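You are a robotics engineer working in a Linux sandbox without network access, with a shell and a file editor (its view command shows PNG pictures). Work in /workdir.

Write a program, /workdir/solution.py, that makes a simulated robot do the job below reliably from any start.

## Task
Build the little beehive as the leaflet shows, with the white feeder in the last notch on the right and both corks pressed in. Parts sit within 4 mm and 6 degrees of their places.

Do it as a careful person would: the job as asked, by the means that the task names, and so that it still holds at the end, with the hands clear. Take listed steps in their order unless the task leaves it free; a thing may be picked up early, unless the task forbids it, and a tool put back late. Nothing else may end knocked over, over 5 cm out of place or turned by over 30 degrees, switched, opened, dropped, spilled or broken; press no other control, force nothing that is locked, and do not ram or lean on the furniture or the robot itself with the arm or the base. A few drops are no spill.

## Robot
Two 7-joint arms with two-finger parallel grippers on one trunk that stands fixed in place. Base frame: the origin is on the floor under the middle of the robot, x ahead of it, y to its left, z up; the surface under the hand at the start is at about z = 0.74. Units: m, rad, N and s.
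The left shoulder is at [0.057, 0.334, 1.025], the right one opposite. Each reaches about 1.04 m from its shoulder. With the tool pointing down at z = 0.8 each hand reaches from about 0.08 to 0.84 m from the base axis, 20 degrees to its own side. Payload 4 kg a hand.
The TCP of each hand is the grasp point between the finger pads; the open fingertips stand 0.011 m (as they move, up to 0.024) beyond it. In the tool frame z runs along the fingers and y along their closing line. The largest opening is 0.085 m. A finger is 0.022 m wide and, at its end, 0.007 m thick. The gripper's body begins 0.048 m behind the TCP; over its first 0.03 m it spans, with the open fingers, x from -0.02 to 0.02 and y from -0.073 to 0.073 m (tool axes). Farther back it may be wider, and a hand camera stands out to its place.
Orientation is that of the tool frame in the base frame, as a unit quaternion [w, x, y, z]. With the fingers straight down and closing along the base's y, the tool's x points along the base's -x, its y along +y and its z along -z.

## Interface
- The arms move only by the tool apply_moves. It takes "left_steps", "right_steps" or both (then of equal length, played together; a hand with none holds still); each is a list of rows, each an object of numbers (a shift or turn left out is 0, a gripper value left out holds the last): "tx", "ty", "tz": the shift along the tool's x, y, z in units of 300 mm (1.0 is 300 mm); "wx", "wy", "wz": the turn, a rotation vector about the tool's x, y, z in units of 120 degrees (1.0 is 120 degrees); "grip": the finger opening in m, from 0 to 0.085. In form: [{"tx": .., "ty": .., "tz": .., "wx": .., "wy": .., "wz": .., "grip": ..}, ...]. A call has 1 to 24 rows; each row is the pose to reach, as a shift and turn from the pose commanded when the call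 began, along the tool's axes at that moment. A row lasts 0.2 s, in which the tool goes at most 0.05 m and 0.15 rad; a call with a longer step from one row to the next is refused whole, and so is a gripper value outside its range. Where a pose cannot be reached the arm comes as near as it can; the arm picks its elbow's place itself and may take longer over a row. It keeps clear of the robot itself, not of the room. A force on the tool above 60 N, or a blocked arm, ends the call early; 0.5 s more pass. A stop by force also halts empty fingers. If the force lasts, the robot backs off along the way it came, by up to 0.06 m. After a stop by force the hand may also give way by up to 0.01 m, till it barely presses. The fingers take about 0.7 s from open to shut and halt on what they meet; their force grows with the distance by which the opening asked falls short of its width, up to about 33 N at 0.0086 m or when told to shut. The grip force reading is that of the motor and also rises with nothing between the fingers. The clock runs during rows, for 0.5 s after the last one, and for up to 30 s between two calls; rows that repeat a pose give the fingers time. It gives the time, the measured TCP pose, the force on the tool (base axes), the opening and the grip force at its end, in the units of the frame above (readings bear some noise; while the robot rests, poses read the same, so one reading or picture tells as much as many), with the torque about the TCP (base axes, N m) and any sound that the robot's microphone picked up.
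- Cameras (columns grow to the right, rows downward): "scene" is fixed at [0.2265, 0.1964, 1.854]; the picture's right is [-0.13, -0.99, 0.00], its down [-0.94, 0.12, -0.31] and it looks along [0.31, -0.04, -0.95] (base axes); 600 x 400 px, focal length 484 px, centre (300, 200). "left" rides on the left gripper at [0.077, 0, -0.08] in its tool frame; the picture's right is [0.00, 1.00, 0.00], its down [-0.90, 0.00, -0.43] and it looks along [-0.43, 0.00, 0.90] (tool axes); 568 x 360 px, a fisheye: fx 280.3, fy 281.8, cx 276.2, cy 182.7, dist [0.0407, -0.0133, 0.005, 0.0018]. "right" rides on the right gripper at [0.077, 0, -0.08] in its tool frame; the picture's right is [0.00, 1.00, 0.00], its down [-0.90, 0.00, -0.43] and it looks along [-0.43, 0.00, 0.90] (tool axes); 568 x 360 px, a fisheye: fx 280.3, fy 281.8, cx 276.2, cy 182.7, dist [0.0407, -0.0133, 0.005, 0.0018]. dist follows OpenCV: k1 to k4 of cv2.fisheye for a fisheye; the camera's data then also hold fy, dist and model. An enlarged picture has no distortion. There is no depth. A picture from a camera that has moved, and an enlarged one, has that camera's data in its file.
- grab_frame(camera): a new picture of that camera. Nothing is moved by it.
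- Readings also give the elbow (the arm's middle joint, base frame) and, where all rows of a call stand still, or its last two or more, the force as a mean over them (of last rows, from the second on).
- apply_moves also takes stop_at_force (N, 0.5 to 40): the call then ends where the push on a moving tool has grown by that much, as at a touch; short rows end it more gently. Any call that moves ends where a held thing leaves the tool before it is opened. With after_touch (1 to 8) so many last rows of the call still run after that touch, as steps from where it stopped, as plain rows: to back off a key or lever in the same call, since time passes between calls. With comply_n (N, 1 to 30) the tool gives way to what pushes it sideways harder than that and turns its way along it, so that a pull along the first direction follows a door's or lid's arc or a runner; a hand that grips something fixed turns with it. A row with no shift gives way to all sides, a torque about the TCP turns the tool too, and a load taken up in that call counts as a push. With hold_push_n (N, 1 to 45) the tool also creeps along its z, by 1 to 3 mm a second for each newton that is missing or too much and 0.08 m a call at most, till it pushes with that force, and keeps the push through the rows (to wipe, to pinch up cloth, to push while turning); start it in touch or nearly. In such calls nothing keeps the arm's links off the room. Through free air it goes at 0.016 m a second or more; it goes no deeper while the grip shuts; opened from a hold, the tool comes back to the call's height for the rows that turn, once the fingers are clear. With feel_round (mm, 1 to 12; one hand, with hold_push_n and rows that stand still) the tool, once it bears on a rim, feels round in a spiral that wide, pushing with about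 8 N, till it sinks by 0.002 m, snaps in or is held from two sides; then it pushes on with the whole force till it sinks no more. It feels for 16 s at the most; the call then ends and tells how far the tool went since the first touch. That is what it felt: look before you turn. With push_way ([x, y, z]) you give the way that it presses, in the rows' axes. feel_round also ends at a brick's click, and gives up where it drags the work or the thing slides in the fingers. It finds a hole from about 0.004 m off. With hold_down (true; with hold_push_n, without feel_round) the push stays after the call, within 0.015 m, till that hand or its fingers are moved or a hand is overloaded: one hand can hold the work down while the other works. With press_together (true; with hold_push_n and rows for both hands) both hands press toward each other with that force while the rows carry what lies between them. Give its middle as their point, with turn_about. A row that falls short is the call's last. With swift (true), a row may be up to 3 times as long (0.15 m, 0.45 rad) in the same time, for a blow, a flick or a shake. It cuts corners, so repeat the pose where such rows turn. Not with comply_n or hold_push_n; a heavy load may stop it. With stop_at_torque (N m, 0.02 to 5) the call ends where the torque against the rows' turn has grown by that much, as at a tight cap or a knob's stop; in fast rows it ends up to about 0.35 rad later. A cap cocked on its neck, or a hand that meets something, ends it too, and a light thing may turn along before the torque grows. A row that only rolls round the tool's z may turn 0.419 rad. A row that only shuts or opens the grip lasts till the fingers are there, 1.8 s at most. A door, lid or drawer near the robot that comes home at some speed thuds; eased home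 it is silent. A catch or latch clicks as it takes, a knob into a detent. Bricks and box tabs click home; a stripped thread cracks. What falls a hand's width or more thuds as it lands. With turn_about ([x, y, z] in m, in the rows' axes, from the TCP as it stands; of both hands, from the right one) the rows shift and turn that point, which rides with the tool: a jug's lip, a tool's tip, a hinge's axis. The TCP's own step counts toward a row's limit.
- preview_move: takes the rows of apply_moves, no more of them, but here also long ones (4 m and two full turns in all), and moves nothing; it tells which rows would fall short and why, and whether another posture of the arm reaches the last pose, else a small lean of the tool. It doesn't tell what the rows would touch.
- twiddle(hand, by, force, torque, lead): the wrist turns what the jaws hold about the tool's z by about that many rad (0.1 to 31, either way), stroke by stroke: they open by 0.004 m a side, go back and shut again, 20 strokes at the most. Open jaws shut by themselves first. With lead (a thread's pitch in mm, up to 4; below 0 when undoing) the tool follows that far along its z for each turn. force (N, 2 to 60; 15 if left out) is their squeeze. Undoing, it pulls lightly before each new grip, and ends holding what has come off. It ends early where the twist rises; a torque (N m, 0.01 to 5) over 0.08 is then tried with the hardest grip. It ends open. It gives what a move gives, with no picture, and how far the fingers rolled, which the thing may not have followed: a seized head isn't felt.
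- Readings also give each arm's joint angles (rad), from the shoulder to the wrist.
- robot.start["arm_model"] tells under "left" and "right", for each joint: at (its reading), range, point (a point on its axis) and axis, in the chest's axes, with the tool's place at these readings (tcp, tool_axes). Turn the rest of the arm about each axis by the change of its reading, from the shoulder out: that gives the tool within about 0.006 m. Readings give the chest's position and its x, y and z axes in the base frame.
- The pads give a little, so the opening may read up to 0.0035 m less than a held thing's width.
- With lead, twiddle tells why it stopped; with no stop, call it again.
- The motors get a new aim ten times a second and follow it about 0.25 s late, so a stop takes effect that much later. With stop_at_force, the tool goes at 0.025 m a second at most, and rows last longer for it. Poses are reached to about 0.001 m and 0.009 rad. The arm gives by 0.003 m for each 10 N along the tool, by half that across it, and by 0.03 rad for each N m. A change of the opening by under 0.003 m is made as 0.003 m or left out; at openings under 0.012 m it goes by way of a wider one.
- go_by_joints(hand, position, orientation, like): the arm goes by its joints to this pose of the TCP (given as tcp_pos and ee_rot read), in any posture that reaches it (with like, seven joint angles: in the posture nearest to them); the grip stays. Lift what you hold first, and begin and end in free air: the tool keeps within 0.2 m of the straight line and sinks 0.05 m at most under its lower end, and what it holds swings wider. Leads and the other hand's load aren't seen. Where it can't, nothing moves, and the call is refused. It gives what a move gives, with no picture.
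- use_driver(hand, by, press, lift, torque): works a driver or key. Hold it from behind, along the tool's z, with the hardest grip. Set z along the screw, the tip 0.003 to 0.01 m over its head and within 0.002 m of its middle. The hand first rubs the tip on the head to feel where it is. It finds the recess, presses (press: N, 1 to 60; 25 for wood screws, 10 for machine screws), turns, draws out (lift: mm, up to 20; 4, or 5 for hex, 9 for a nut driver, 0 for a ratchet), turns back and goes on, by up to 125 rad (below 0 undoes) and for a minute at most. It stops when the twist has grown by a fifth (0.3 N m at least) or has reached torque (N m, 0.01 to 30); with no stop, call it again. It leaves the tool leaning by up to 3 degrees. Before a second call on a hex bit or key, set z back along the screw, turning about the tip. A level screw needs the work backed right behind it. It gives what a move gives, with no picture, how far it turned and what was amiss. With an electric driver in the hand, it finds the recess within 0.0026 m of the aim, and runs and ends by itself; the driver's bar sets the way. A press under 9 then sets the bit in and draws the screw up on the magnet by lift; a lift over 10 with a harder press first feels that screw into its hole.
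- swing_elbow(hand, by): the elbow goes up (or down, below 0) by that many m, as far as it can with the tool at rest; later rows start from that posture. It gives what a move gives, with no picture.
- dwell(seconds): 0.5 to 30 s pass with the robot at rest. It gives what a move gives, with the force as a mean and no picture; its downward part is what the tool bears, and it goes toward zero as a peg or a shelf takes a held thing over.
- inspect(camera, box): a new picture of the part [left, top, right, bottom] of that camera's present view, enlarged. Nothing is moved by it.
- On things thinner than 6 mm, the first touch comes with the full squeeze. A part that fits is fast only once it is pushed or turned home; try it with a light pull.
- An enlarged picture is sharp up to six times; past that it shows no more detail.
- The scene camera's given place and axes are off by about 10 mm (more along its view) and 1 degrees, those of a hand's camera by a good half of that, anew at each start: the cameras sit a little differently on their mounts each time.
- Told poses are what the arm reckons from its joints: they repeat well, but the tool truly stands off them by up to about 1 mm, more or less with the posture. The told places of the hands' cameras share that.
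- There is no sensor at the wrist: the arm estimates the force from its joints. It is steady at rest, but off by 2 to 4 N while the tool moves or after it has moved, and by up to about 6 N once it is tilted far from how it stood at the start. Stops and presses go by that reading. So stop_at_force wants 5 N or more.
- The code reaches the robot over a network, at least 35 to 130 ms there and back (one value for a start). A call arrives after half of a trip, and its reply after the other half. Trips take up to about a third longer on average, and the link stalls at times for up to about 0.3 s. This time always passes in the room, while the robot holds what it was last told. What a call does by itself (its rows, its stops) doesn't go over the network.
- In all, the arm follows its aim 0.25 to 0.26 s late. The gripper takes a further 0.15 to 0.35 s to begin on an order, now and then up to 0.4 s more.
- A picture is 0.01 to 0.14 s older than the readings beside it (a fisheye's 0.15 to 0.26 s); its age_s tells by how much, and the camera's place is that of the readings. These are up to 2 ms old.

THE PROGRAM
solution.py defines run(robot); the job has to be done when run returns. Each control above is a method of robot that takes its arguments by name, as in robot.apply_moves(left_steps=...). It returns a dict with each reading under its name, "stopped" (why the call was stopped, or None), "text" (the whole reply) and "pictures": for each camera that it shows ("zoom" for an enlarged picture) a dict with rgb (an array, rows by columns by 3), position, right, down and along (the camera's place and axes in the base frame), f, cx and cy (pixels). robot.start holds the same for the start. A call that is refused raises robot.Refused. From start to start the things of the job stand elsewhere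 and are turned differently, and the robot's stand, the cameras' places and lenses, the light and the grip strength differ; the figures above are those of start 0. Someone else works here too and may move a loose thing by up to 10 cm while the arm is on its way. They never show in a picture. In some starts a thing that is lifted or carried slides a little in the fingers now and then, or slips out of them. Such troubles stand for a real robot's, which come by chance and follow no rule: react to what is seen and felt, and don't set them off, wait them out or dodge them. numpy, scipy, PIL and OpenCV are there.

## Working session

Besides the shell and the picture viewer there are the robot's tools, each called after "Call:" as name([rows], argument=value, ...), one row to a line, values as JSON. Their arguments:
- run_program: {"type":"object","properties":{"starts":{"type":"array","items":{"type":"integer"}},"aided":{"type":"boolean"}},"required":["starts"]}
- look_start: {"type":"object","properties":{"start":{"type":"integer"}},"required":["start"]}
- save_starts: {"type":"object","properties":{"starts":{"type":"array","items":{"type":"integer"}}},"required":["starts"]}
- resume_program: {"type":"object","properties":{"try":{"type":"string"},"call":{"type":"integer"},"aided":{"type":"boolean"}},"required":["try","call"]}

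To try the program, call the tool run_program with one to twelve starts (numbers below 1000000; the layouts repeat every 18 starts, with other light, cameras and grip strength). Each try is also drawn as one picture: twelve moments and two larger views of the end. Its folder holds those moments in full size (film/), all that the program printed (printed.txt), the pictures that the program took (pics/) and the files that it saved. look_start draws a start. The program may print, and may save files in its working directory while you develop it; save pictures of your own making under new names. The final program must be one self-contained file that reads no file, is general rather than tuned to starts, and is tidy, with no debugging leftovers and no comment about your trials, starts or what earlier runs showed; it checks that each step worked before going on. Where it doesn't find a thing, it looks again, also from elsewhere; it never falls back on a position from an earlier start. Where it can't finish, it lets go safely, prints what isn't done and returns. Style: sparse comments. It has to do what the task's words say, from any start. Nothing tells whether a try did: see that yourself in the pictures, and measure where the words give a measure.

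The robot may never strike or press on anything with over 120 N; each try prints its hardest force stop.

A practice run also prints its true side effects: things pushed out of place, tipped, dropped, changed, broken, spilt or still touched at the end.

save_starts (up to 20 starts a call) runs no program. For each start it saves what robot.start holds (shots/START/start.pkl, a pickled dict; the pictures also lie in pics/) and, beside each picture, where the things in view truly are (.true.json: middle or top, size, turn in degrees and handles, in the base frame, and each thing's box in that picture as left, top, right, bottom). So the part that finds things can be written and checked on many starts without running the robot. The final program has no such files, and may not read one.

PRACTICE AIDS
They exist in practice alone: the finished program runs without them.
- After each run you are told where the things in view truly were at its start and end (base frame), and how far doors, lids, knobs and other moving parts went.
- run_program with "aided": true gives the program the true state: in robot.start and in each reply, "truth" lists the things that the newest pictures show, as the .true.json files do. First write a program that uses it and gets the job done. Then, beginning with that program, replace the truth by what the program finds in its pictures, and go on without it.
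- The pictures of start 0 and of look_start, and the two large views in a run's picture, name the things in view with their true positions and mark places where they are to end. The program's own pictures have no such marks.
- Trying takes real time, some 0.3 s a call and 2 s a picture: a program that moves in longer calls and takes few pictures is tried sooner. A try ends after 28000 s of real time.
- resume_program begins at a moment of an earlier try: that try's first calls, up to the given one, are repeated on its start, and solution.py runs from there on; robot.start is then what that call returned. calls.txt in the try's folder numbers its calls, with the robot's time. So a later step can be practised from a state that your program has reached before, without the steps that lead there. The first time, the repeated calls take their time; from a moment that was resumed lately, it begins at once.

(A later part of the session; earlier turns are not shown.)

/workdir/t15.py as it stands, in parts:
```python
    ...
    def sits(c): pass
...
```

Call:
run_program(starts=[0,12,16,5,6,10,11,13], aided=true)

```text
start 0: the program ran to its end; ended at 1265 s after 751 calls; force stops 0; side effects: none; picture: runs/018_start0/film.png
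truly, at the start (base frame, m): hive floor middle [0.605, 0.081, 0.753], turned -179.0 degrees; floor screen middle [0.426, 0.102, 0.748], turned -97.0 degrees; corner post middle [0.571, 0.518, 0.807], turned -38.0 degrees; corner post middle [0.378, 0.358, 0.807], turned -165.0 degrees; corner post middle [0.735, 0.544, 0.807], turned 83.0 degrees; corner post middle [0.482, 0.496, 0.807], turned -48.0 degrees; hive front middle [0.454, 0.357, 0.796], turned -95.0 degrees; hive back middle [0.607, 0.345, 0.796], turned -95.0 degrees; hive side middle [0.507, 0.353, 0.796], turned -95.0 degrees; hive side middle [0.557, 0.349, 0.796], turned -95.0 degrees; entrance gate middle [0.656, -0.062, 0.749], turned 88.0 degrees; comb frame middle [0.461, -0.131, 0.804], turned -90.0 degrees; comb frame middle [0.461, -0.171, 0.804], turned -90.0 degrees; comb frame middle [0.461, -0.211, 0.804], turned -90.0 degrees; comb frame middle [0.461, -0.251, 0.804], turned -90.0 degrees; comb frame middle [0.46, -0.291, 0.804], turned -90.0 degrees
truly, at the end (base frame, m): hive floor middle [0.606, 0.081, 0.753], turned -179.0 degrees; floor screen middle [0.606, 0.063, 0.768], turned -180.0 degrees; corner post middle [0.51, -0.006, 0.819], turned 1.0 degrees; corner post middle [0.702, 0.132, 0.819], turned -179.0 degrees; corner post middle [0.704, -0.004, 0.819], turned 91.0 degrees; corner post middle [0.508, 0.13, 0.819], turned -89.0 degrees; hive front middle [0.606, 0.137, 0.816], turned -179.0 degrees; hive back middle [0.607, -0.008, 0.816], turned -179.0 degrees; hive side middle [0.706, 0.064, 0.816], turned -89.0 degrees; hive side middle [0.506, 0.061, 0.816], turned -89.0 degrees; entrance gate middle [0.6, 0.241, 0.749], turned 173.0 degrees; comb frame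 middle [0.676, 0.063, 0.834], turned -179.0 degrees; comb frame middle [0.648, 0.063, 0.834], turned 1.0 degrees; comb frame middle [0.621, 0.063, 0.834], turned -179.0 degrees; hive roof middle [0.607, 0.063, 0.89], turned -179.0 degrees; feed hole cork middle [0.537, 0.029, 0.899], turned 128.0 degrees
The hive is built.

start 12: the program ran to its end; ended at 1401 s after 828 calls; force stops 0; side effects: none; picture: runs/018_start12/film.png
truly, at the start (base frame, m): hive floor middle [0.513, -0.075, 0.753], turned -96.0 degrees; floor screen middle [0.313, 0.039, 0.748], turned -97.0 degrees; corner post middle [0.617, 0.459, 0.807], turned 109.0 degrees; corner post middle [0.653, 0.277, 0.807], turned 39.0 degrees; corner post middle [0.392, 0.325, 0.807], turned 52.0 degrees; corner post middle [0.487, 0.362, 0.807], turned -78.0 degrees; hive front middle [0.325, 0.217, 0.796], turned -94.0 degrees; hive back middle [0.478, 0.207, 0.796], turned -94.0 degrees; hive side middle [0.378, 0.213, 0.796], turned -94.0 degrees; hive side middle [0.428, 0.21, 0.796], turned -94.0 degrees; entrance gate middle [0.52, 0.182, 0.763], turned 73.0 degrees; comb frame middle [0.361, -0.294, 0.804], turned -86.0 degrees; comb frame middle [0.364, -0.334, 0.804], turned -86.0 degrees; comb frame middle [0.366, -0.374, 0.804], turned -86.0 degrees; comb frame middle [0.369, -0.414, 0.804], turned -86.0 degrees; comb frame middle [0.372, -0.454, 0.804], turned -86.0 degrees
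truly, at the end (base frame, m): hive floor middle [0.513, -0.075, 0.753], turned -96.0 degrees; floor screen middle [0.531, -0.077, 0.768], turned -96.0 degrees; corner post middle [0.608, 0.013, 0.819], turned 174.0 degrees; corner post middle [0.454, -0.166, 0.819], turned -6.0 degrees; corner post middle [0.589, -0.18, 0.819], turned 84.0 degrees; corner post middle [0.473, 0.027, 0.819], turned -96.0 degrees; hive front middle [0.457, -0.068, 0.816], turned -96.0 degrees; hive back middle [0.602, -0.083, 0.816], turned -95.0 degrees; hive side middle [0.522, -0.176, 0.816], turned 174.0 degrees; hive side middle [0.541, 0.023, 0.816], turned 174.0 degrees; entrance gate middle [0.444, -0.068, 0.8], turned -96.0 degrees; comb frame middle [0.53, -0.09, 0.834], turned -96.0 degrees; comb frame middle [0.527, -0.118, 0.834], turned -96.0 degrees; comb frame middle [0.533, -0.062, 0.834], turned -96.0 degrees; comb frame middle [0.535, -0.034, 0.834], turned -96.0 degrees; comb frame middle [0.537, -0.006, 0.834], turned -96.0 degrees
The hive is built.

start 16: the program ran to its end; ended at 2078 s after 1122 calls; force stops 0; side effects: none; picture: runs/018_start16/film.png
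truly, at the start (base frame, m): hive floor middle [0.621, 0.107, 0.753], turned 87.0 degrees; floor screen middle [0.408, 0.117, 0.748], turned 47.0 degrees; corner post middle [0.544, 0.578, 0.807], turned 151.0 degrees; corner post middle [0.61, 0.605, 0.807], turned -68.0 degrees; corner post middle [0.719, 0.359, 0.807], turned -133.0 degrees; corner post middle [0.468, 0.485, 0.807], turned -101.0 degrees; hive front middle [0.395, 0.317, 0.796], turned -80.0 degrees; hive back middle [0.546, 0.343, 0.796], turned -80.0 degrees; hive side middle [0.447, 0.326, 0.796], turned -80.0 degrees; hive side middle [0.497, 0.335, 0.796], turned -80.0 degrees; entrance gate middle [0.704, 0.5, 0.743], turned -4.0 degrees; comb frame middle [0.409, -0.122, 0.804], turned -92.0 degrees; comb frame middle [0.408, -0.162, 0.804], turned -92.0 degrees; comb frame middle [0.406, -0.202, 0.804], turned -92.0 degrees; comb frame middle [0.404, -0.242, 0.804], turned -92.0 degrees; comb frame middle [0.402, -0.282, 0.804], turned -92.0 degrees
truly, at the end (base frame, m): hive floor middle [0.62, 0.107, 0.753], turned 87.0 degrees; floor screen middle [0.603, 0.108, 0.768], turned 87.0 degrees; corner post middle [0.666, 0.003, 0.82], turned 86.0 degrees; corner post middle [0.425, 0.032, 0.755], turned 93.0 degrees; corner post middle [0.678, 0.201, 0.819], turned 177.0 degrees; corner post middle [0.458, 0.223, 0.774], turned -101.0 degrees; hive front middle [0.678, 0.103, 0.816], turned 87.0 degrees; hive back middle [0.454, 0.125, 0.761], turned -100.0 degrees; hive side middle [0.609, 0.209, 0.816], turned -5.0 degrees; hive side middle [0.597, 0.003, 0.816], turned 178.0 degrees; entrance gate middle [0.69, 0.102, 0.8], turned 87.0 degrees; comb frame middle [0.587,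 0.028, 0.815], turned -89.0 degrees; comb frame middle [0.588, 0.054, 0.813], turned -89.0 degrees; comb frame middle [0.576, 0.077, 0.821], turned -88.0 degrees; comb frame middle [0.515, 0.104, 0.813], turned -87.0 degrees; comb frame middle [0.613, 0.15, 0.814], turned -174.0 degrees
Stopped: a frame was not found. Not done: 2 x frame, 1 x feeder, 1 x roof, 2 x cork, pressing the corks.

start 5: the program ran to its end; ended at 748 s after 386 calls; force stops 0; side effects: none; picture: runs/018_start5/film.png
truly, at the start (base frame, m): hive floor middle [0.544, -0.054, 0.753], turned -89.0 degrees; floor screen middle [0.381, -0.073, 0.748], turned -87.0 degrees; corner post middle [0.699, 0.411, 0.807], turned -32.0 degrees; corner post middle [0.741, 0.263, 0.755], turned -80.0 degrees; corner post middle [0.693, 0.229, 0.807], turned 88.0 degrees; corner post middle [0.476, 0.109, 0.807], turned -179.0 degrees; hive front middle [0.367, 0.235, 0.796], turned -93.0 degrees; hive back middle [0.52, 0.229, 0.796], turned -93.0 degrees; hive side middle [0.42, 0.233, 0.796], turned -93.0 degrees; hive side middle [0.47, 0.231, 0.796], turned -93.0 degrees; entrance gate middle [0.716, -0.002, 0.743], turned 29.0 degrees; comb frame middle [0.4, -0.292, 0.804], turned -91.0 degrees; comb frame middle [0.399, -0.332, 0.804], turned -91.0 degrees; comb frame middle [0.398, -0.372, 0.804], turned -91.0 degrees; comb frame middle [0.398, -0.412, 0.804], turned -91.0 degrees; comb frame middle [0.397, -0.452, 0.804], turned -91.0 degrees
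truly, at the end (base frame, m): hive floor middle [0.544, -0.054, 0.753], turned -89.0 degrees; floor screen middle [0.562, -0.054, 0.768], turned -89.0 degrees; corner post middle [0.492, 0.042, 0.819], turned -89.0 degrees; corner post middle [0.632, -0.15, 0.819], turned 91.0 degrees; corner post middle [0.496, -0.152, 0.819], turned 1.0 degrees; corner post middle [0.628, 0.044, 0.819], turned -179.0 degrees; hive front middle [0.488, -0.055, 0.816], turned -89.0 degrees; hive back middle [0.633, -0.053, 0.816], turned -89.0 degrees; hive side middle [0.563, -0.153, 0.816], turned -179.0 degrees; hive side middle [0.56, 0.046, 0.816], turned -179.0 degrees; entrance gate middle [0.716, -0.002, 0.743], turned 29.0 degrees; comb frame middle [0.4, -0.292, 0.804], turned -91.0 degrees; comb frame middle [0.399, -0.332, 0.804], turned -91.0 degrees; comb frame middle [0.398, -0.372, 0.804], turned -91.0 degrees; comb frame middle [0.398, -0.412, 0.804], turned -91.0 degrees; comb frame middle [0.397, -0.452, 0.804], turned -91.0 degrees
Stopped: no way was found to take the gate. Not done: 1 x gate, 5 x frame, 1 x feeder, 1 x roof, 2 x cork, pressing the corks.

start 6: the program ran to its end; ended at 1584 s after 960 calls; force stops 0; side effects: none; picture: runs/018_start6/film.png
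truly, at the start (base frame, m): hive floor middle [0.493, 0.01, 0.753], turned -91.0 degrees; floor screen middle [0.315, -0.016, 0.748], turned -92.0 degrees; corner post middle [0.552, 0.319, 0.77], turned -75.0 degrees; corner post middle [0.431, 0.423, 0.807], turned 91.0 degrees; corner post middle [0.53, 0.466, 0.807], turned -49.0 degrees; corner post middle [0.652, -0.04, 0.807], turned -120.0 degrees; hive front middle [0.317, 0.303, 0.796], turned -101.0 degrees; hive back middle [0.467, 0.273, 0.796], turned -101.0 degrees; hive side middle [0.369, 0.292, 0.796], turned -101.0 degrees; hive side middle [0.418, 0.283, 0.796], turned -101.0 degrees; entrance gate middle [0.536, 0.269, 0.743], turned -133.0 degrees; comb frame middle [0.362, -0.223, 0.804], turned -92.0 degrees; comb frame middle [0.361, -0.263, 0.804], turned -92.0 degrees; comb frame middle [0.359, -0.303, 0.804], turned -92.0 degrees; comb frame middle [0.357, -0.343, 0.804], turned -92.0 degrees; comb frame middle [0.355, -0.383, 0.804], turned -92.0 degrees
truly, at the end (base frame, m): hive floor middle [0.493, 0.01, 0.753], turned -91.0 degrees; floor screen middle [0.511, 0.01, 0.768], turned -91.0 degrees; corner post middle [0.577, -0.089, 0.819], turned 89.0 degrees; corner post middle [0.441, -0.086, 0.819], turned -1.0 degrees; corner post middle [0.581, 0.106, 0.819], turned 179.0 degrees; corner post middle [0.445, 0.108, 0.819], turned -91.0 degrees; hive front middle [0.437, 0.012, 0.816], turned -91.0 degrees; hive back middle [0.582, 0.009, 0.816], turned -91.0 degrees; hive side middle [0.513, 0.11, 0.816], turned 179.0 degrees; hive side middle [0.509, -0.09, 0.816], turned 179.0 degrees; entrance gate middle [0.425, 0.012, 0.8], turned -91.0 degrees; comb frame middle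 [0.512, 0.08, 0.834], turned -91.0 degrees; comb frame middle [0.512, 0.052, 0.834], turned -91.0 degrees; comb frame middle [0.511, 0.024, 0.834], turned -91.0 degrees; comb frame middle [0.511, -0.004, 0.834], turned -91.0 degrees; comb frame middle [0.51, -0.031, 0.834], turned -91.0 degrees
The hive is built.

start 10: the program ran to its end; ended at 1754 s after 984 calls; force stops 0; side effects: none; picture: runs/018_start10/film.png
truly, at the start (base frame, m): hive floor middle [0.598, 0.037, 0.753], turned -89.0 degrees; floor screen middle [0.415, 0.043, 0.748], turned -96.0 degrees; corner post middle [0.771, 0.273, 0.807], turned -10.0 degrees; corner post middle [0.743, 0.479, 0.807], turned 179.0 degrees; corner post middle [0.761, 0.018, 0.807], turned 41.0 degrees; corner post middle [0.743, 0.132, 0.807], turned 140.0 degrees; hive front middle [0.429, 0.369, 0.796], turned -105.0 degrees; hive back middle [0.577, 0.33, 0.796], turned -105.0 degrees; hive side middle [0.48, 0.355, 0.796], turned -105.0 degrees; hive side middle [0.529, 0.343, 0.796], turned -105.0 degrees; entrance gate middle [0.489, 0.2, 0.743], turned -107.0 degrees; comb frame middle [0.479, -0.179, 0.804], turned -97.0 degrees; comb frame middle [0.474, -0.219, 0.804], turned -97.0 degrees; comb frame middle [0.469, -0.259, 0.804], turned -97.0 degrees; comb frame middle [0.464, -0.298, 0.804], turned -97.0 degrees; comb frame middle [0.459, -0.338, 0.804], turned -97.0 degrees
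truly, at the end (base frame, m): hive floor middle [0.598, 0.037, 0.753], turned -89.0 degrees; floor screen middle [0.616, 0.038, 0.768], turned -89.0 degrees; corner post middle [0.548, -0.061, 0.819], turned 1.0 degrees; corner post middle [0.547, 0.134, 0.819], turned -90.0 degrees; corner post middle [0.685, -0.059, 0.819], turned 92.0 degrees; corner post middle [0.682, 0.135, 0.819], turned -179.0 degrees; hive front middle [0.541, 0.037, 0.816], turned -90.0 degrees; hive back middle [0.687, 0.038, 0.816], turned -89.0 degrees; hive side middle [0.615, 0.137, 0.816], turned -179.0 degrees; hive side middle [0.616, -0.063, 0.816], turned -179.0 degrees; entrance gate middle [0.529, 0.036, 0.8], turned -90.0 degrees; comb frame middle [0.615, 0.107, 0.834], turned -90.0 degrees; comb frame middle [0.615, 0.079, 0.834], turned -90.0 degrees; comb frame middle [0.615, 0.051, 0.834], turned -90.0 degrees; comb frame middle [0.616, 0.023, 0.834], turned -90.0 degrees; comb frame middle [0.616, -0.004, 0.834], turned -89.0 degrees
Stopped: a cork was not found. Not done: 1 x cork, pressing the corks.

start 11: the program ran to its end; ended at 1245 s after 733 calls; force stops 0; side effects: none; picture: runs/018_start11/film.png
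truly, at the start (base frame, m): hive floor middle [0.523, 0.077, 0.753], turned -98.0 degrees; floor screen middle [0.311, 0.123, 0.748], turned -84.0 degrees; corner post middle [0.651, 0.464, 0.807], turned 134.0 degrees; corner post middle [0.417, 0.522, 0.807], turned -72.0 degrees; corner post middle [0.5, 0.56, 0.807], turned 152.0 degrees; corner post middle [0.432, 0.284, 0.807], turned -27.0 degrees; hive front middle [0.321, 0.405, 0.796], turned -87.0 degrees; hive back middle [0.474, 0.413, 0.796], turned -87.0 degrees; hive side middle [0.374, 0.408, 0.796], turned -87.0 degrees; hive side middle [0.424, 0.41, 0.796], turned -87.0 degrees; entrance gate middle [0.759, 0.19, 0.743], turned 148.0 degrees; comb frame middle [0.373, -0.15, 0.804], turned -88.0 degrees; comb frame middle [0.374, -0.19, 0.804], turned -88.0 degrees; comb frame middle [0.375, -0.23, 0.804], turned -88.0 degrees; comb frame middle [0.376, -0.27, 0.804], turned -88.0 degrees; comb frame middle [0.378, -0.31, 0.804], turned -88.0 degrees
truly, at the end (base frame, m): hive floor middle [0.523, 0.077, 0.753], turned -98.0 degrees; floor screen middle [0.541, 0.074, 0.768], turned -98.0 degrees; corner post middle [0.595, -0.031, 0.819], turned 82.0 degrees; corner post middle [0.487, 0.18, 0.819], turned -98.0 degrees; corner post middle [0.622, 0.161, 0.819], turned 172.0 degrees; corner post middle [0.46, -0.012, 0.819], turned -8.0 degrees; hive front middle [0.468, 0.085, 0.816], turned -98.0 degrees; hive back middle [0.612, 0.065, 0.816], turned -98.0 degrees; hive side middle [0.556, 0.173, 0.816], turned 172.0 degrees; hive side middle [0.527, -0.025, 0.816], turned 172.0 degrees; entrance gate middle [0.456, 0.086, 0.8], turned -98.0 degrees; comb frame middle [0.552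, 0.144, 0.834], turned -98.0 degrees; comb frame middle [0.547, 0.117, 0.834], turned -98.0 degrees; comb frame middle [0.544, 0.089, 0.834], turned -98.0 degrees; hive roof middle [0.542, 0.074, 0.89], turned -98.0 degrees; feed hole cork middle [0.565, 0.0, 0.899], turned 54.0 degrees
The hive is built.

start 13: the program ran to its end; ended at 1333 s after 790 calls; force stops 0; side effects: none; picture: runs/018_start13/film.png
truly, at the start (base frame, m): hive floor middle [0.492, 0.013, 0.753], turned 90.0 degrees; floor screen middle [0.293, 0.031, 0.748], turned -142.0 degrees; corner post middle [0.592, 0.365, 0.807], turned 83.0 degrees; corner post middle [0.601, 0.504, 0.807], turned -17.0 degrees; corner post middle [0.38, 0.503, 0.807], turned 75.0 degrees; corner post middle [0.221, 0.367, 0.807], turned -134.0 degrees; hive front middle [0.309, 0.311, 0.796], turned -91.0 degrees; hive back middle [0.463, 0.308, 0.796], turned -91.0 degrees; hive side middle [0.363, 0.31, 0.796], turned -91.0 degrees; hive side middle [0.413, 0.309, 0.796], turned -91.0 degrees; entrance gate middle [0.643, 0.121, 0.743], turned 132.0 degrees; comb frame middle [0.307, -0.189, 0.804], turned -82.0 degrees; comb frame middle [0.312, -0.229, 0.804], turned -82.0 degrees; comb frame middle [0.318, -0.269, 0.804], turned -82.0 degrees; comb frame middle [0.324, -0.308, 0.804], turned -82.0 degrees; comb frame middle [0.329, -0.348, 0.804], turned -82.0 degrees
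truly, at the end (base frame, m): hive floor middle [0.492, 0.013, 0.753], turned 90.0 degrees; floor screen middle [0.474, 0.013, 0.768], turned -90.0 degrees; corner post middle [0.542, -0.084, 0.819], turned 90.0 degrees; corner post middle [0.406, 0.109, 0.819], turned -90.0 degrees; corner post middle [0.406, -0.085, 0.819], turned 0.0 degrees; corner post middle [0.542, 0.11, 0.819], turned -179.0 degrees; hive front middle [0.548, 0.012, 0.816], turned 90.0 degrees; hive back middle [0.403, 0.012, 0.816], turned -90.0 degrees; hive side middle [0.474, 0.112, 0.816], turned -180.0 degrees; hive side middle [0.474, -0.088, 0.816], turned -180.0 degrees; entrance gate middle [0.561, 0.013, 0.8], turned 90.0 degrees; comb frame middle [0.474, -0.057, 0.834], turned -90.0 degrees; comb frame middle [0.474, -0.03, 0.834], turned -90.0 degrees; comb frame middle [0.474, -0.002, 0.834], turned -90.0 degrees; comb frame middle [0.474, 0.054, 0.834], turned 90.0 degrees; comb frame middle [0.474, 0.026, 0.834], turned 90.0 degrees
The hive is built.
```

```bash
cd /workdir; cat > lg.sh <<'E'
#!/bin/bash
# lg.sh RUN : compact job list (plain good jobs are left out)
for d in runs/*$1*; do echo "== $d"; grep -E '^(JOB|SITS|TROUBLE|RETRY|FOUND|absent|recount|DRAG|SLID|CRASH|REFUSED|pressed|SOUND|   #[0-9]* pic)' $d/log.txt | awk '/ pic /{p=$3; next} /^JOB/{printf "; %s@%s", $2, p+1; for(i=3;i<=NF;i++) if($i=="to") printf ">%s", $(i+1); next} /^SITS/{if($3>2.2||$4<0.62) printf " sits(%s,q%s)", $3,$4; next} /^SLID/{gsub(/[][]/," "); printf " slid(%.0f,%.0f,%.0f°)",$3,$5,$7; next} /^RETRY/{printf " RETRY(%.0f)",$3*1000; next} /^pressed/{printf " pressed(%s,%s)",$2,$3; next} /^SOUND.*snap/{next} {printf " |%s", $0}' | sed 's/>floor//g; s/stand 0.00//'; echo; done
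E
./lg.sh 018_
```

```text
== runs/018_start0
 |FOUND roof 0.63  frame 0.64 frame 0.63 side 0.66 post 0.65 []; gate@22>table; screen@29; post@39; post@46; post@56; post@65; side@72; side@85 slid(-1,3,0°); back@100; front@115 slid(1,7,-0°); gate@127>front slid(-3,5,12°) sits(0.4,q0.55); frame@138 RETRY(5) slid(-1,6,0°); frame@154; frame@162; frame@171 |TROUBLE a part slipped out |recount []; frame@178 slid(2,8,0°); frame@186 slid(-1,5,-0°); feeder@195; roof@206; cork@219>roof; cork@226>roof pressed(True,True) pressed(True,True)
== runs/018_start10
 |FOUND  []; screen@22; post@29 slid(-2,4,1°); post@37; post@44 slid(-1,4,0°); post@51; side@61; side@73 slid(1,6,-0°); back@85 slid(1,5,-1°); front@100 slid(0,6,-0°); gate@112>table; gate@118>rack; gate@126>front; frame@136; frame@144; frame@152; frame@164; frame@172; feeder@180 |TROUBLE a part slipped out |recount []; feeder@186 slid(0,6,0°); roof@194; cork@208>roof |TROUBLE a part slipped out |recount []; cork@214>roof; cork@221>roof |TROUBLE the cork lies otherwise than it seemed |recount []; cork@228>roof |TROUBLE the cork is not where it was |recount []; cork@235>roof; cork@236>roof |TROUBLE the fingers did not close on the cork |recount []; cork@243>roof slid(-20,35,12°) sits(0.5,q0.35) |TROUBLE the cork is not seen in its place |recount ['cork'] |recount ['cork'] |recount ['cork'] |recount ['cork'] |recount ['cork'] |recount ['cork'] |recount ['cork'] |recount ['cork'] |recount ['cork']
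== runs/018_start11
 |FOUND  []; screen@22; post@29; post@39; post@49; post@56; side@64; side@76; back@88; front@103; gate@118>table; gate@124>rack |REFUSED [-0.464 -0.063  0.     1.975 -0.042  1.141 -2.715]; gate@132>front; frame@141; frame@152; frame@160; frame@168; frame@179; feeder@188; roof@196; cork@209>roof; cork@219>roof pressed(True,True) pressed(True,True)
== runs/018_start12
 |FOUND  back 0.66 []; gate@22>table; gate@28>table; screen@29; post@36; post@44; post@54 slid(0,3,1°); post@62; side@69 |absent ['gate'] |recount []; side@74; side@86; back@98; front@110; gate@123>table; gate@129>rack; gate@140>front; frame@149; frame@159; frame@170; frame@181 |absent ['feeder'] |recount []; frame@186; frame@195; feeder@206; roof@216; cork@229>roof; cork@238>roof pressed(True,True) pressed(True,True)
== runs/018_start13
 |FOUND  []; screen@22; post@29; post@36; post@43; post@53 |absent ['side'] |recount []; post@55; side@62; side@77; back@92; front@104; gate@119>strip; gate@127>front slid(-5,6,-2°) RETRY(31) RETRY(31); frame@148; frame@159; frame@170; frame@178; frame@189; feeder@200; roof@211; cork@224>roof; cork@234>roof pressed(True,True) pressed(True,True)
== runs/018_start16
 |FOUND  []; screen@22; post@30; post@38 slid(-0,5,1°); post@48 slid(0,13,0°); post@55; side@62; side@77; back@89; front@101 |recount [] |DRAG [0.025 0.    0.   ] |recount [] |DRAG [0.025 0.    0.   ] |recount [] |DRAG [0.025 0.    0.   ] |recount []; gate@136>strip; gate@144>front slid(-1,2,-2°); frame@154; frame@165; frame@175 |TROUBLE a part slipped out |recount []; frame@181; frame@190 |absent ['feeder'] |recount []; frame@195 sits(0.7,q0.4) |TROUBLE the frame is not seen in its place |recount ['frame'] |recount ['frame'] |recount ['frame'] |recount ['frame'] |recount ['frame']; frame@232 |TROUBLE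 a part slipped out |recount ['frame'] |recount ['frame'] |recount ['frame'] |recount ['frame'] |recount ['frame']; frame@262 slid(-8,-1,28°) slid(-4,4,16°) RETRY(122) RETRY(122) RETRY(123) RETRY(109) RETRY(98) RETRY(68) RETRY(68) RETRY(67) |TROUBLE the frame does not go in |recount ['frame'] |recount ['frame'] |recount ['frame'] |recount ['frame'] |recount ['frame'] |recount ['frame'] |recount ['frame'] |recount ['frame'] |recount ['frame'] |recount ['frame'] |recount ['frame'] |recount ['frame'] |recount ['frame'] |recount ['frame']
== runs/018_start5
 |FOUND  []; screen@22; post@29; post@36; post@46; post@56>table; post@64; side@71; side@83; back@95; front@108 |recount []
== runs/018_start6
 |FOUND  frame 0.65 []; cork@22>table; screen@29; post@36; post@43; post@50; post@59>strip; post@65; side@72; side@84; back@96; front@108; gate@122>strip slid(-6,8,13°) RETRY(13) RETRY(13) RETRY(13) RETRY(13) RETRY(13) RETRY(13) RETRY(13) RETRY(13) |TROUBLE the gate does not go in slid(4,-6,-8°) RETRY(8) slid(2,-1,-5°) |recount [] |recount []; gate@189>strip RETRY(22); gate@202>front |REFUSED [0.987 0.294 0.    1.675 0.355 1.006 1.97 ] slid(-3,3,-1°); frame@215; frame@223; frame@234; frame@245; frame@256; feeder@264; roof@272 sits(2.6,q0.89); cork@285>roof; cork@292>roof pressed(True,True) pressed(True,True)
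```

```bash
cd /workdir && for s in 0 10 16; do echo == $s; grep -B6 'TROUBLE a part slipped' runs/018_start$s/log.txt | grep -v pic| cut -c1-150; done; grep -B6 'TROUBLE.*slipped' runs/012_start2/log.txt | cut -c1-150; grep -i -m2 'left the tool' runs/018_start10/*.txt | cut -c1-600; ls runs/018_start10
```

```text
== 0
spot frame 0.79 [ 0.3 -0.1  0.2] [-0.1  0.1 -0. ]
   #529 902s/1367 r move stop_at_f=7.0 [ 474.7 -252.5  899.2] F [ 1.6  0.7 -0.8] o 0.028
   #530 904s/1368 r move stop_at_f=7.0 [ 468.7 -251.6  877.6] F [ 1.3  0.1 -2.7] o 0.028
   #531 906s/1369 r move stop_at_f=7.0 [ 465.5 -251.4  865.8] F [ 1.2  0.5 -2. ] o 0.028
   #532 907s/1370 r grip 0.000 [ 465.6 -251.4  865.9] F [ 1.2  0.5 -2. ] o 0.012
   #533 910s/1373 r move stop_at_f=12 [ 465.8 -251.3  927.7] F [ 0.7 -0.5 -0.8] o 0.0 STOP stopped in row 13 (right hand): the held thing left the too
TROUBLE a part slipped out
== 10
spot feeder 0.86 [-0.   0.1  0. ] [ 0.1 -0.  -0. ]
   #595 1040s/1416 r move stop_at_f=7.0 [ 454.5 -378.4  897.8] F [0.1 1.5 0.2] o 0.0363
   #596 1041s/1417 r move stop_at_f=7.0 [ 454.3 -378.6  875.9] F [0.2 0.3 1. ] o 0.0363
   #597 1043s/1418 r move stop_at_f=7.0 [ 454.7 -378.6  864.1] F [ 0.1  1.7 -0.5] o 0.0363
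   #598 1044s/1418 r grip 0.000 [ 454.7 -378.6  864.2] F [ 0.1  1.7 -0.3] o 0.0121
   #599 1046s/1420 r move stop_at_f=12 [ 454.8 -378.9  894.2] F [-0.4  1.  -0.3] o 0.0 STOP stopped in row 7 (right hand): the held thing left the too
TROUBLE a part slipped out
--
spot cork 0.73 [-0.3 -0.2  0.1] [ 0.  0. -0.]
   #686 1184s/1580 r move stop_at_f=7.0 [383.4 164.6 810.2] F [-0.2  0.9 -0.3] o 0.0539
   #687 1186s/1581 r move stop_at_f=7.0 [389.7 163.4 788.4] F [ 0.   0.7 -0.5] o 0.0536
   #688 1188s/1582 r move stop_at_f=7.0 [392.1 164.  778. ] F [ 0.3  1.7 -0.4] o 0.0539
   #689 1189s/1583 r grip 0.000 [392.  163.6 777.4] F [-0.2  0.9 -2.1] o 0.0301
   #690 1191s/1585 r move stop_at_f=12 [391.7 163.9 805.7] F [-1.1  1.7 -1.4] o 0.0 STOP stopped in row 6 (right hand): the held thing left the tool;
TROUBLE a part slipped out
== 16
spot frame 0.85 [ 0.3 -0.3 -0.1] [-0. -0. -0.]
   #548 931s/1321 l move stop_at_f=7.0 [ 406.4 -202.9  897.7] F [-0.7  2.3  2.3] o 0.0277
   #549 933s/1322 l move stop_at_f=7.0 [ 406.6 -202.   875.8] F [0.2 2.3 2.2] o 0.0277
   #550 935s/1323 l move stop_at_f=7.0 [ 406.9 -202.6  862.9] F [0.4 0.  0.7] o 0.0277
   #551 936s/1324 l grip 0.000 [ 407.  -202.6  863.9] F [ 0.6 -0.2 -0.1] o 0.012
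   #552 938s/1326 l move stop_at_f=12 [ 407.1 -202.7  898. ] F [-0.3 -0.2 -0.5] o 0.0 STOP stopped in row 8 (left hand): the held thing left the tool;
TROUBLE a part slipped out
--
spot frame 0.86 [0.2 0.1 0.1] [0.1 0.  0. ]
   #725 1274s/1721 l move stop_at_f=7.0 [ 389.6 -282.1  898.4] F [-0.8 -0.8  2.1] o 0.028
   #726 1276s/1722 l move stop_at_f=7.0 [ 395.6 -282.6  876.6] F [ 0.1 -1.5  1.4] o 0.028
   #727 1279s/1724 l move stop_at_f=7.0 [ 398.6 -282.7  865. ] F [-2.   1.1  0.5] o 0.028
   #728 1280s/1725 l grip 0.000 [ 398.6 -282.6  864.9] F [-2.2  1.4  0.6] o 0.012
   #729 1282s/1727 l move stop_at_f=12 [ 398.8 -282.6  887.9] F [-1.3 -0.8  0.6] o 0.0 STOP stopped in row 5 (left hand): the held thing left the tool
TROUBLE a part slipped out
runs/018_start10/log.txt:   #599 1046s/1420 r move stop_at_f=12 [ 454.8 -378.9  894.2] F [-0.4  1.  -0.3] o 0.0 STOP stopped in row 7 (right hand): the held thing left the tool;
runs/018_start10/log.txt:   #690 1191s/1585 r move stop_at_f=12 [391.7 163.9 805.7] F [-1.1  1.7 -1.4] o 0.0 STOP stopped in row 6 (right hand): the held thing left the tool;
calls.txt
film
film.png
keep.pkl
log.txt
pics
printed.txt
solution.py
```

```bash
cd /workdir && ls && wc -l src/*.py && cat build.sh && cat lg.sh
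```

```text
__pycache__
build.sh
dev.py
ed.py
ih.py
lg.sh
meas.py
mock.py
mont.py
mounts.pkl
mounts0.pkl
ov.py
pics
runs
sheet.py
shots
solution.py
src
start0
t1.py
t10.py
t11.py
t12.py
t13.py
t14.py
t15.py
t16.py
t17.py
t18.py
t19.py
t2.py
t20.py
t21.py
t22.py
t23.py
t24.py
t25.py
t26.py
t27.py
t28.py
t29.py
t3.py
t30.py
t31.py
t32.py
t33.py
t34.py
t35.py
t4.py
t5.py
t6.py
t7.py
t8.py
t8b.py
t9.py
th0.pkl
tt.py
v
    95 src/a_base.py
    81 src/b2_kit.py
   163 src/b_shapes.py
   369 src/c_fit.py
   248 src/d_find.py
    85 src/dev0.py
   231 src/e_arm.py
   138 src/f_bench.py
    62 src/f_survey.py
   240 src/g_plan.py
   434 src/h_build.py
    19 src/m0.py
    27 src/x1.py
    27 src/x2.py
    41 src/x3.py
    16 src/x4.py
    24 src/z_dev.py
  2300 total
#!/bin/bash
# build.sh dev|final [modules]
mode=$1; shift
mods=${@:-a_base b_shapes b2_kit c_fit d_find e_arm f_bench g_plan h_build}
if [ $mode = dev ]; then (for m in $mods z_dev; do cat src/$m.py; done) > solution.py
else (for m in $mods; do cat src/$m.py; done) | grep -v '# DEV' > solution.py; fi
python3 -m py_compile solution.py && wc -l solution.py
#!/bin/bash
# lg.sh RUN : compact job list (plain good jobs are left out)
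for d in runs/*$1*; do echo "== $d"; grep -E '^(JOB|SITS|TROUBLE|RETRY|FOUND|absent|recount|DRAG|SLID|CRASH|REFUSED|pressed|SOUND|   #[0-9]* pic)' $d/log.txt | awk '/ pic /{p=$3; next} /^JOB/{printf "; %s@%s", $2, p+1; for(i=3;i<=NF;i++) if($i=="to") printf ">%s", $(i+1); next} /^SITS/{if($3>2.2||$4<0.62) printf " sits(%s,q%s)", $3,$4; next} /^SLID/{gsub(/[][]/," "); printf " slid(%.0f,%.0f,%.0f°)",$3,$5,$7; next} /^RETRY/{printf " RETRY(%.0f)",$3*1000; next} /^pressed/{printf " pressed(%s,%s)",$2,$3; next} /^SOUND.*snap/{next} {printf " |%s", $0}' | sed 's/>floor//g; s/stand 0.00//'; echo; done
```

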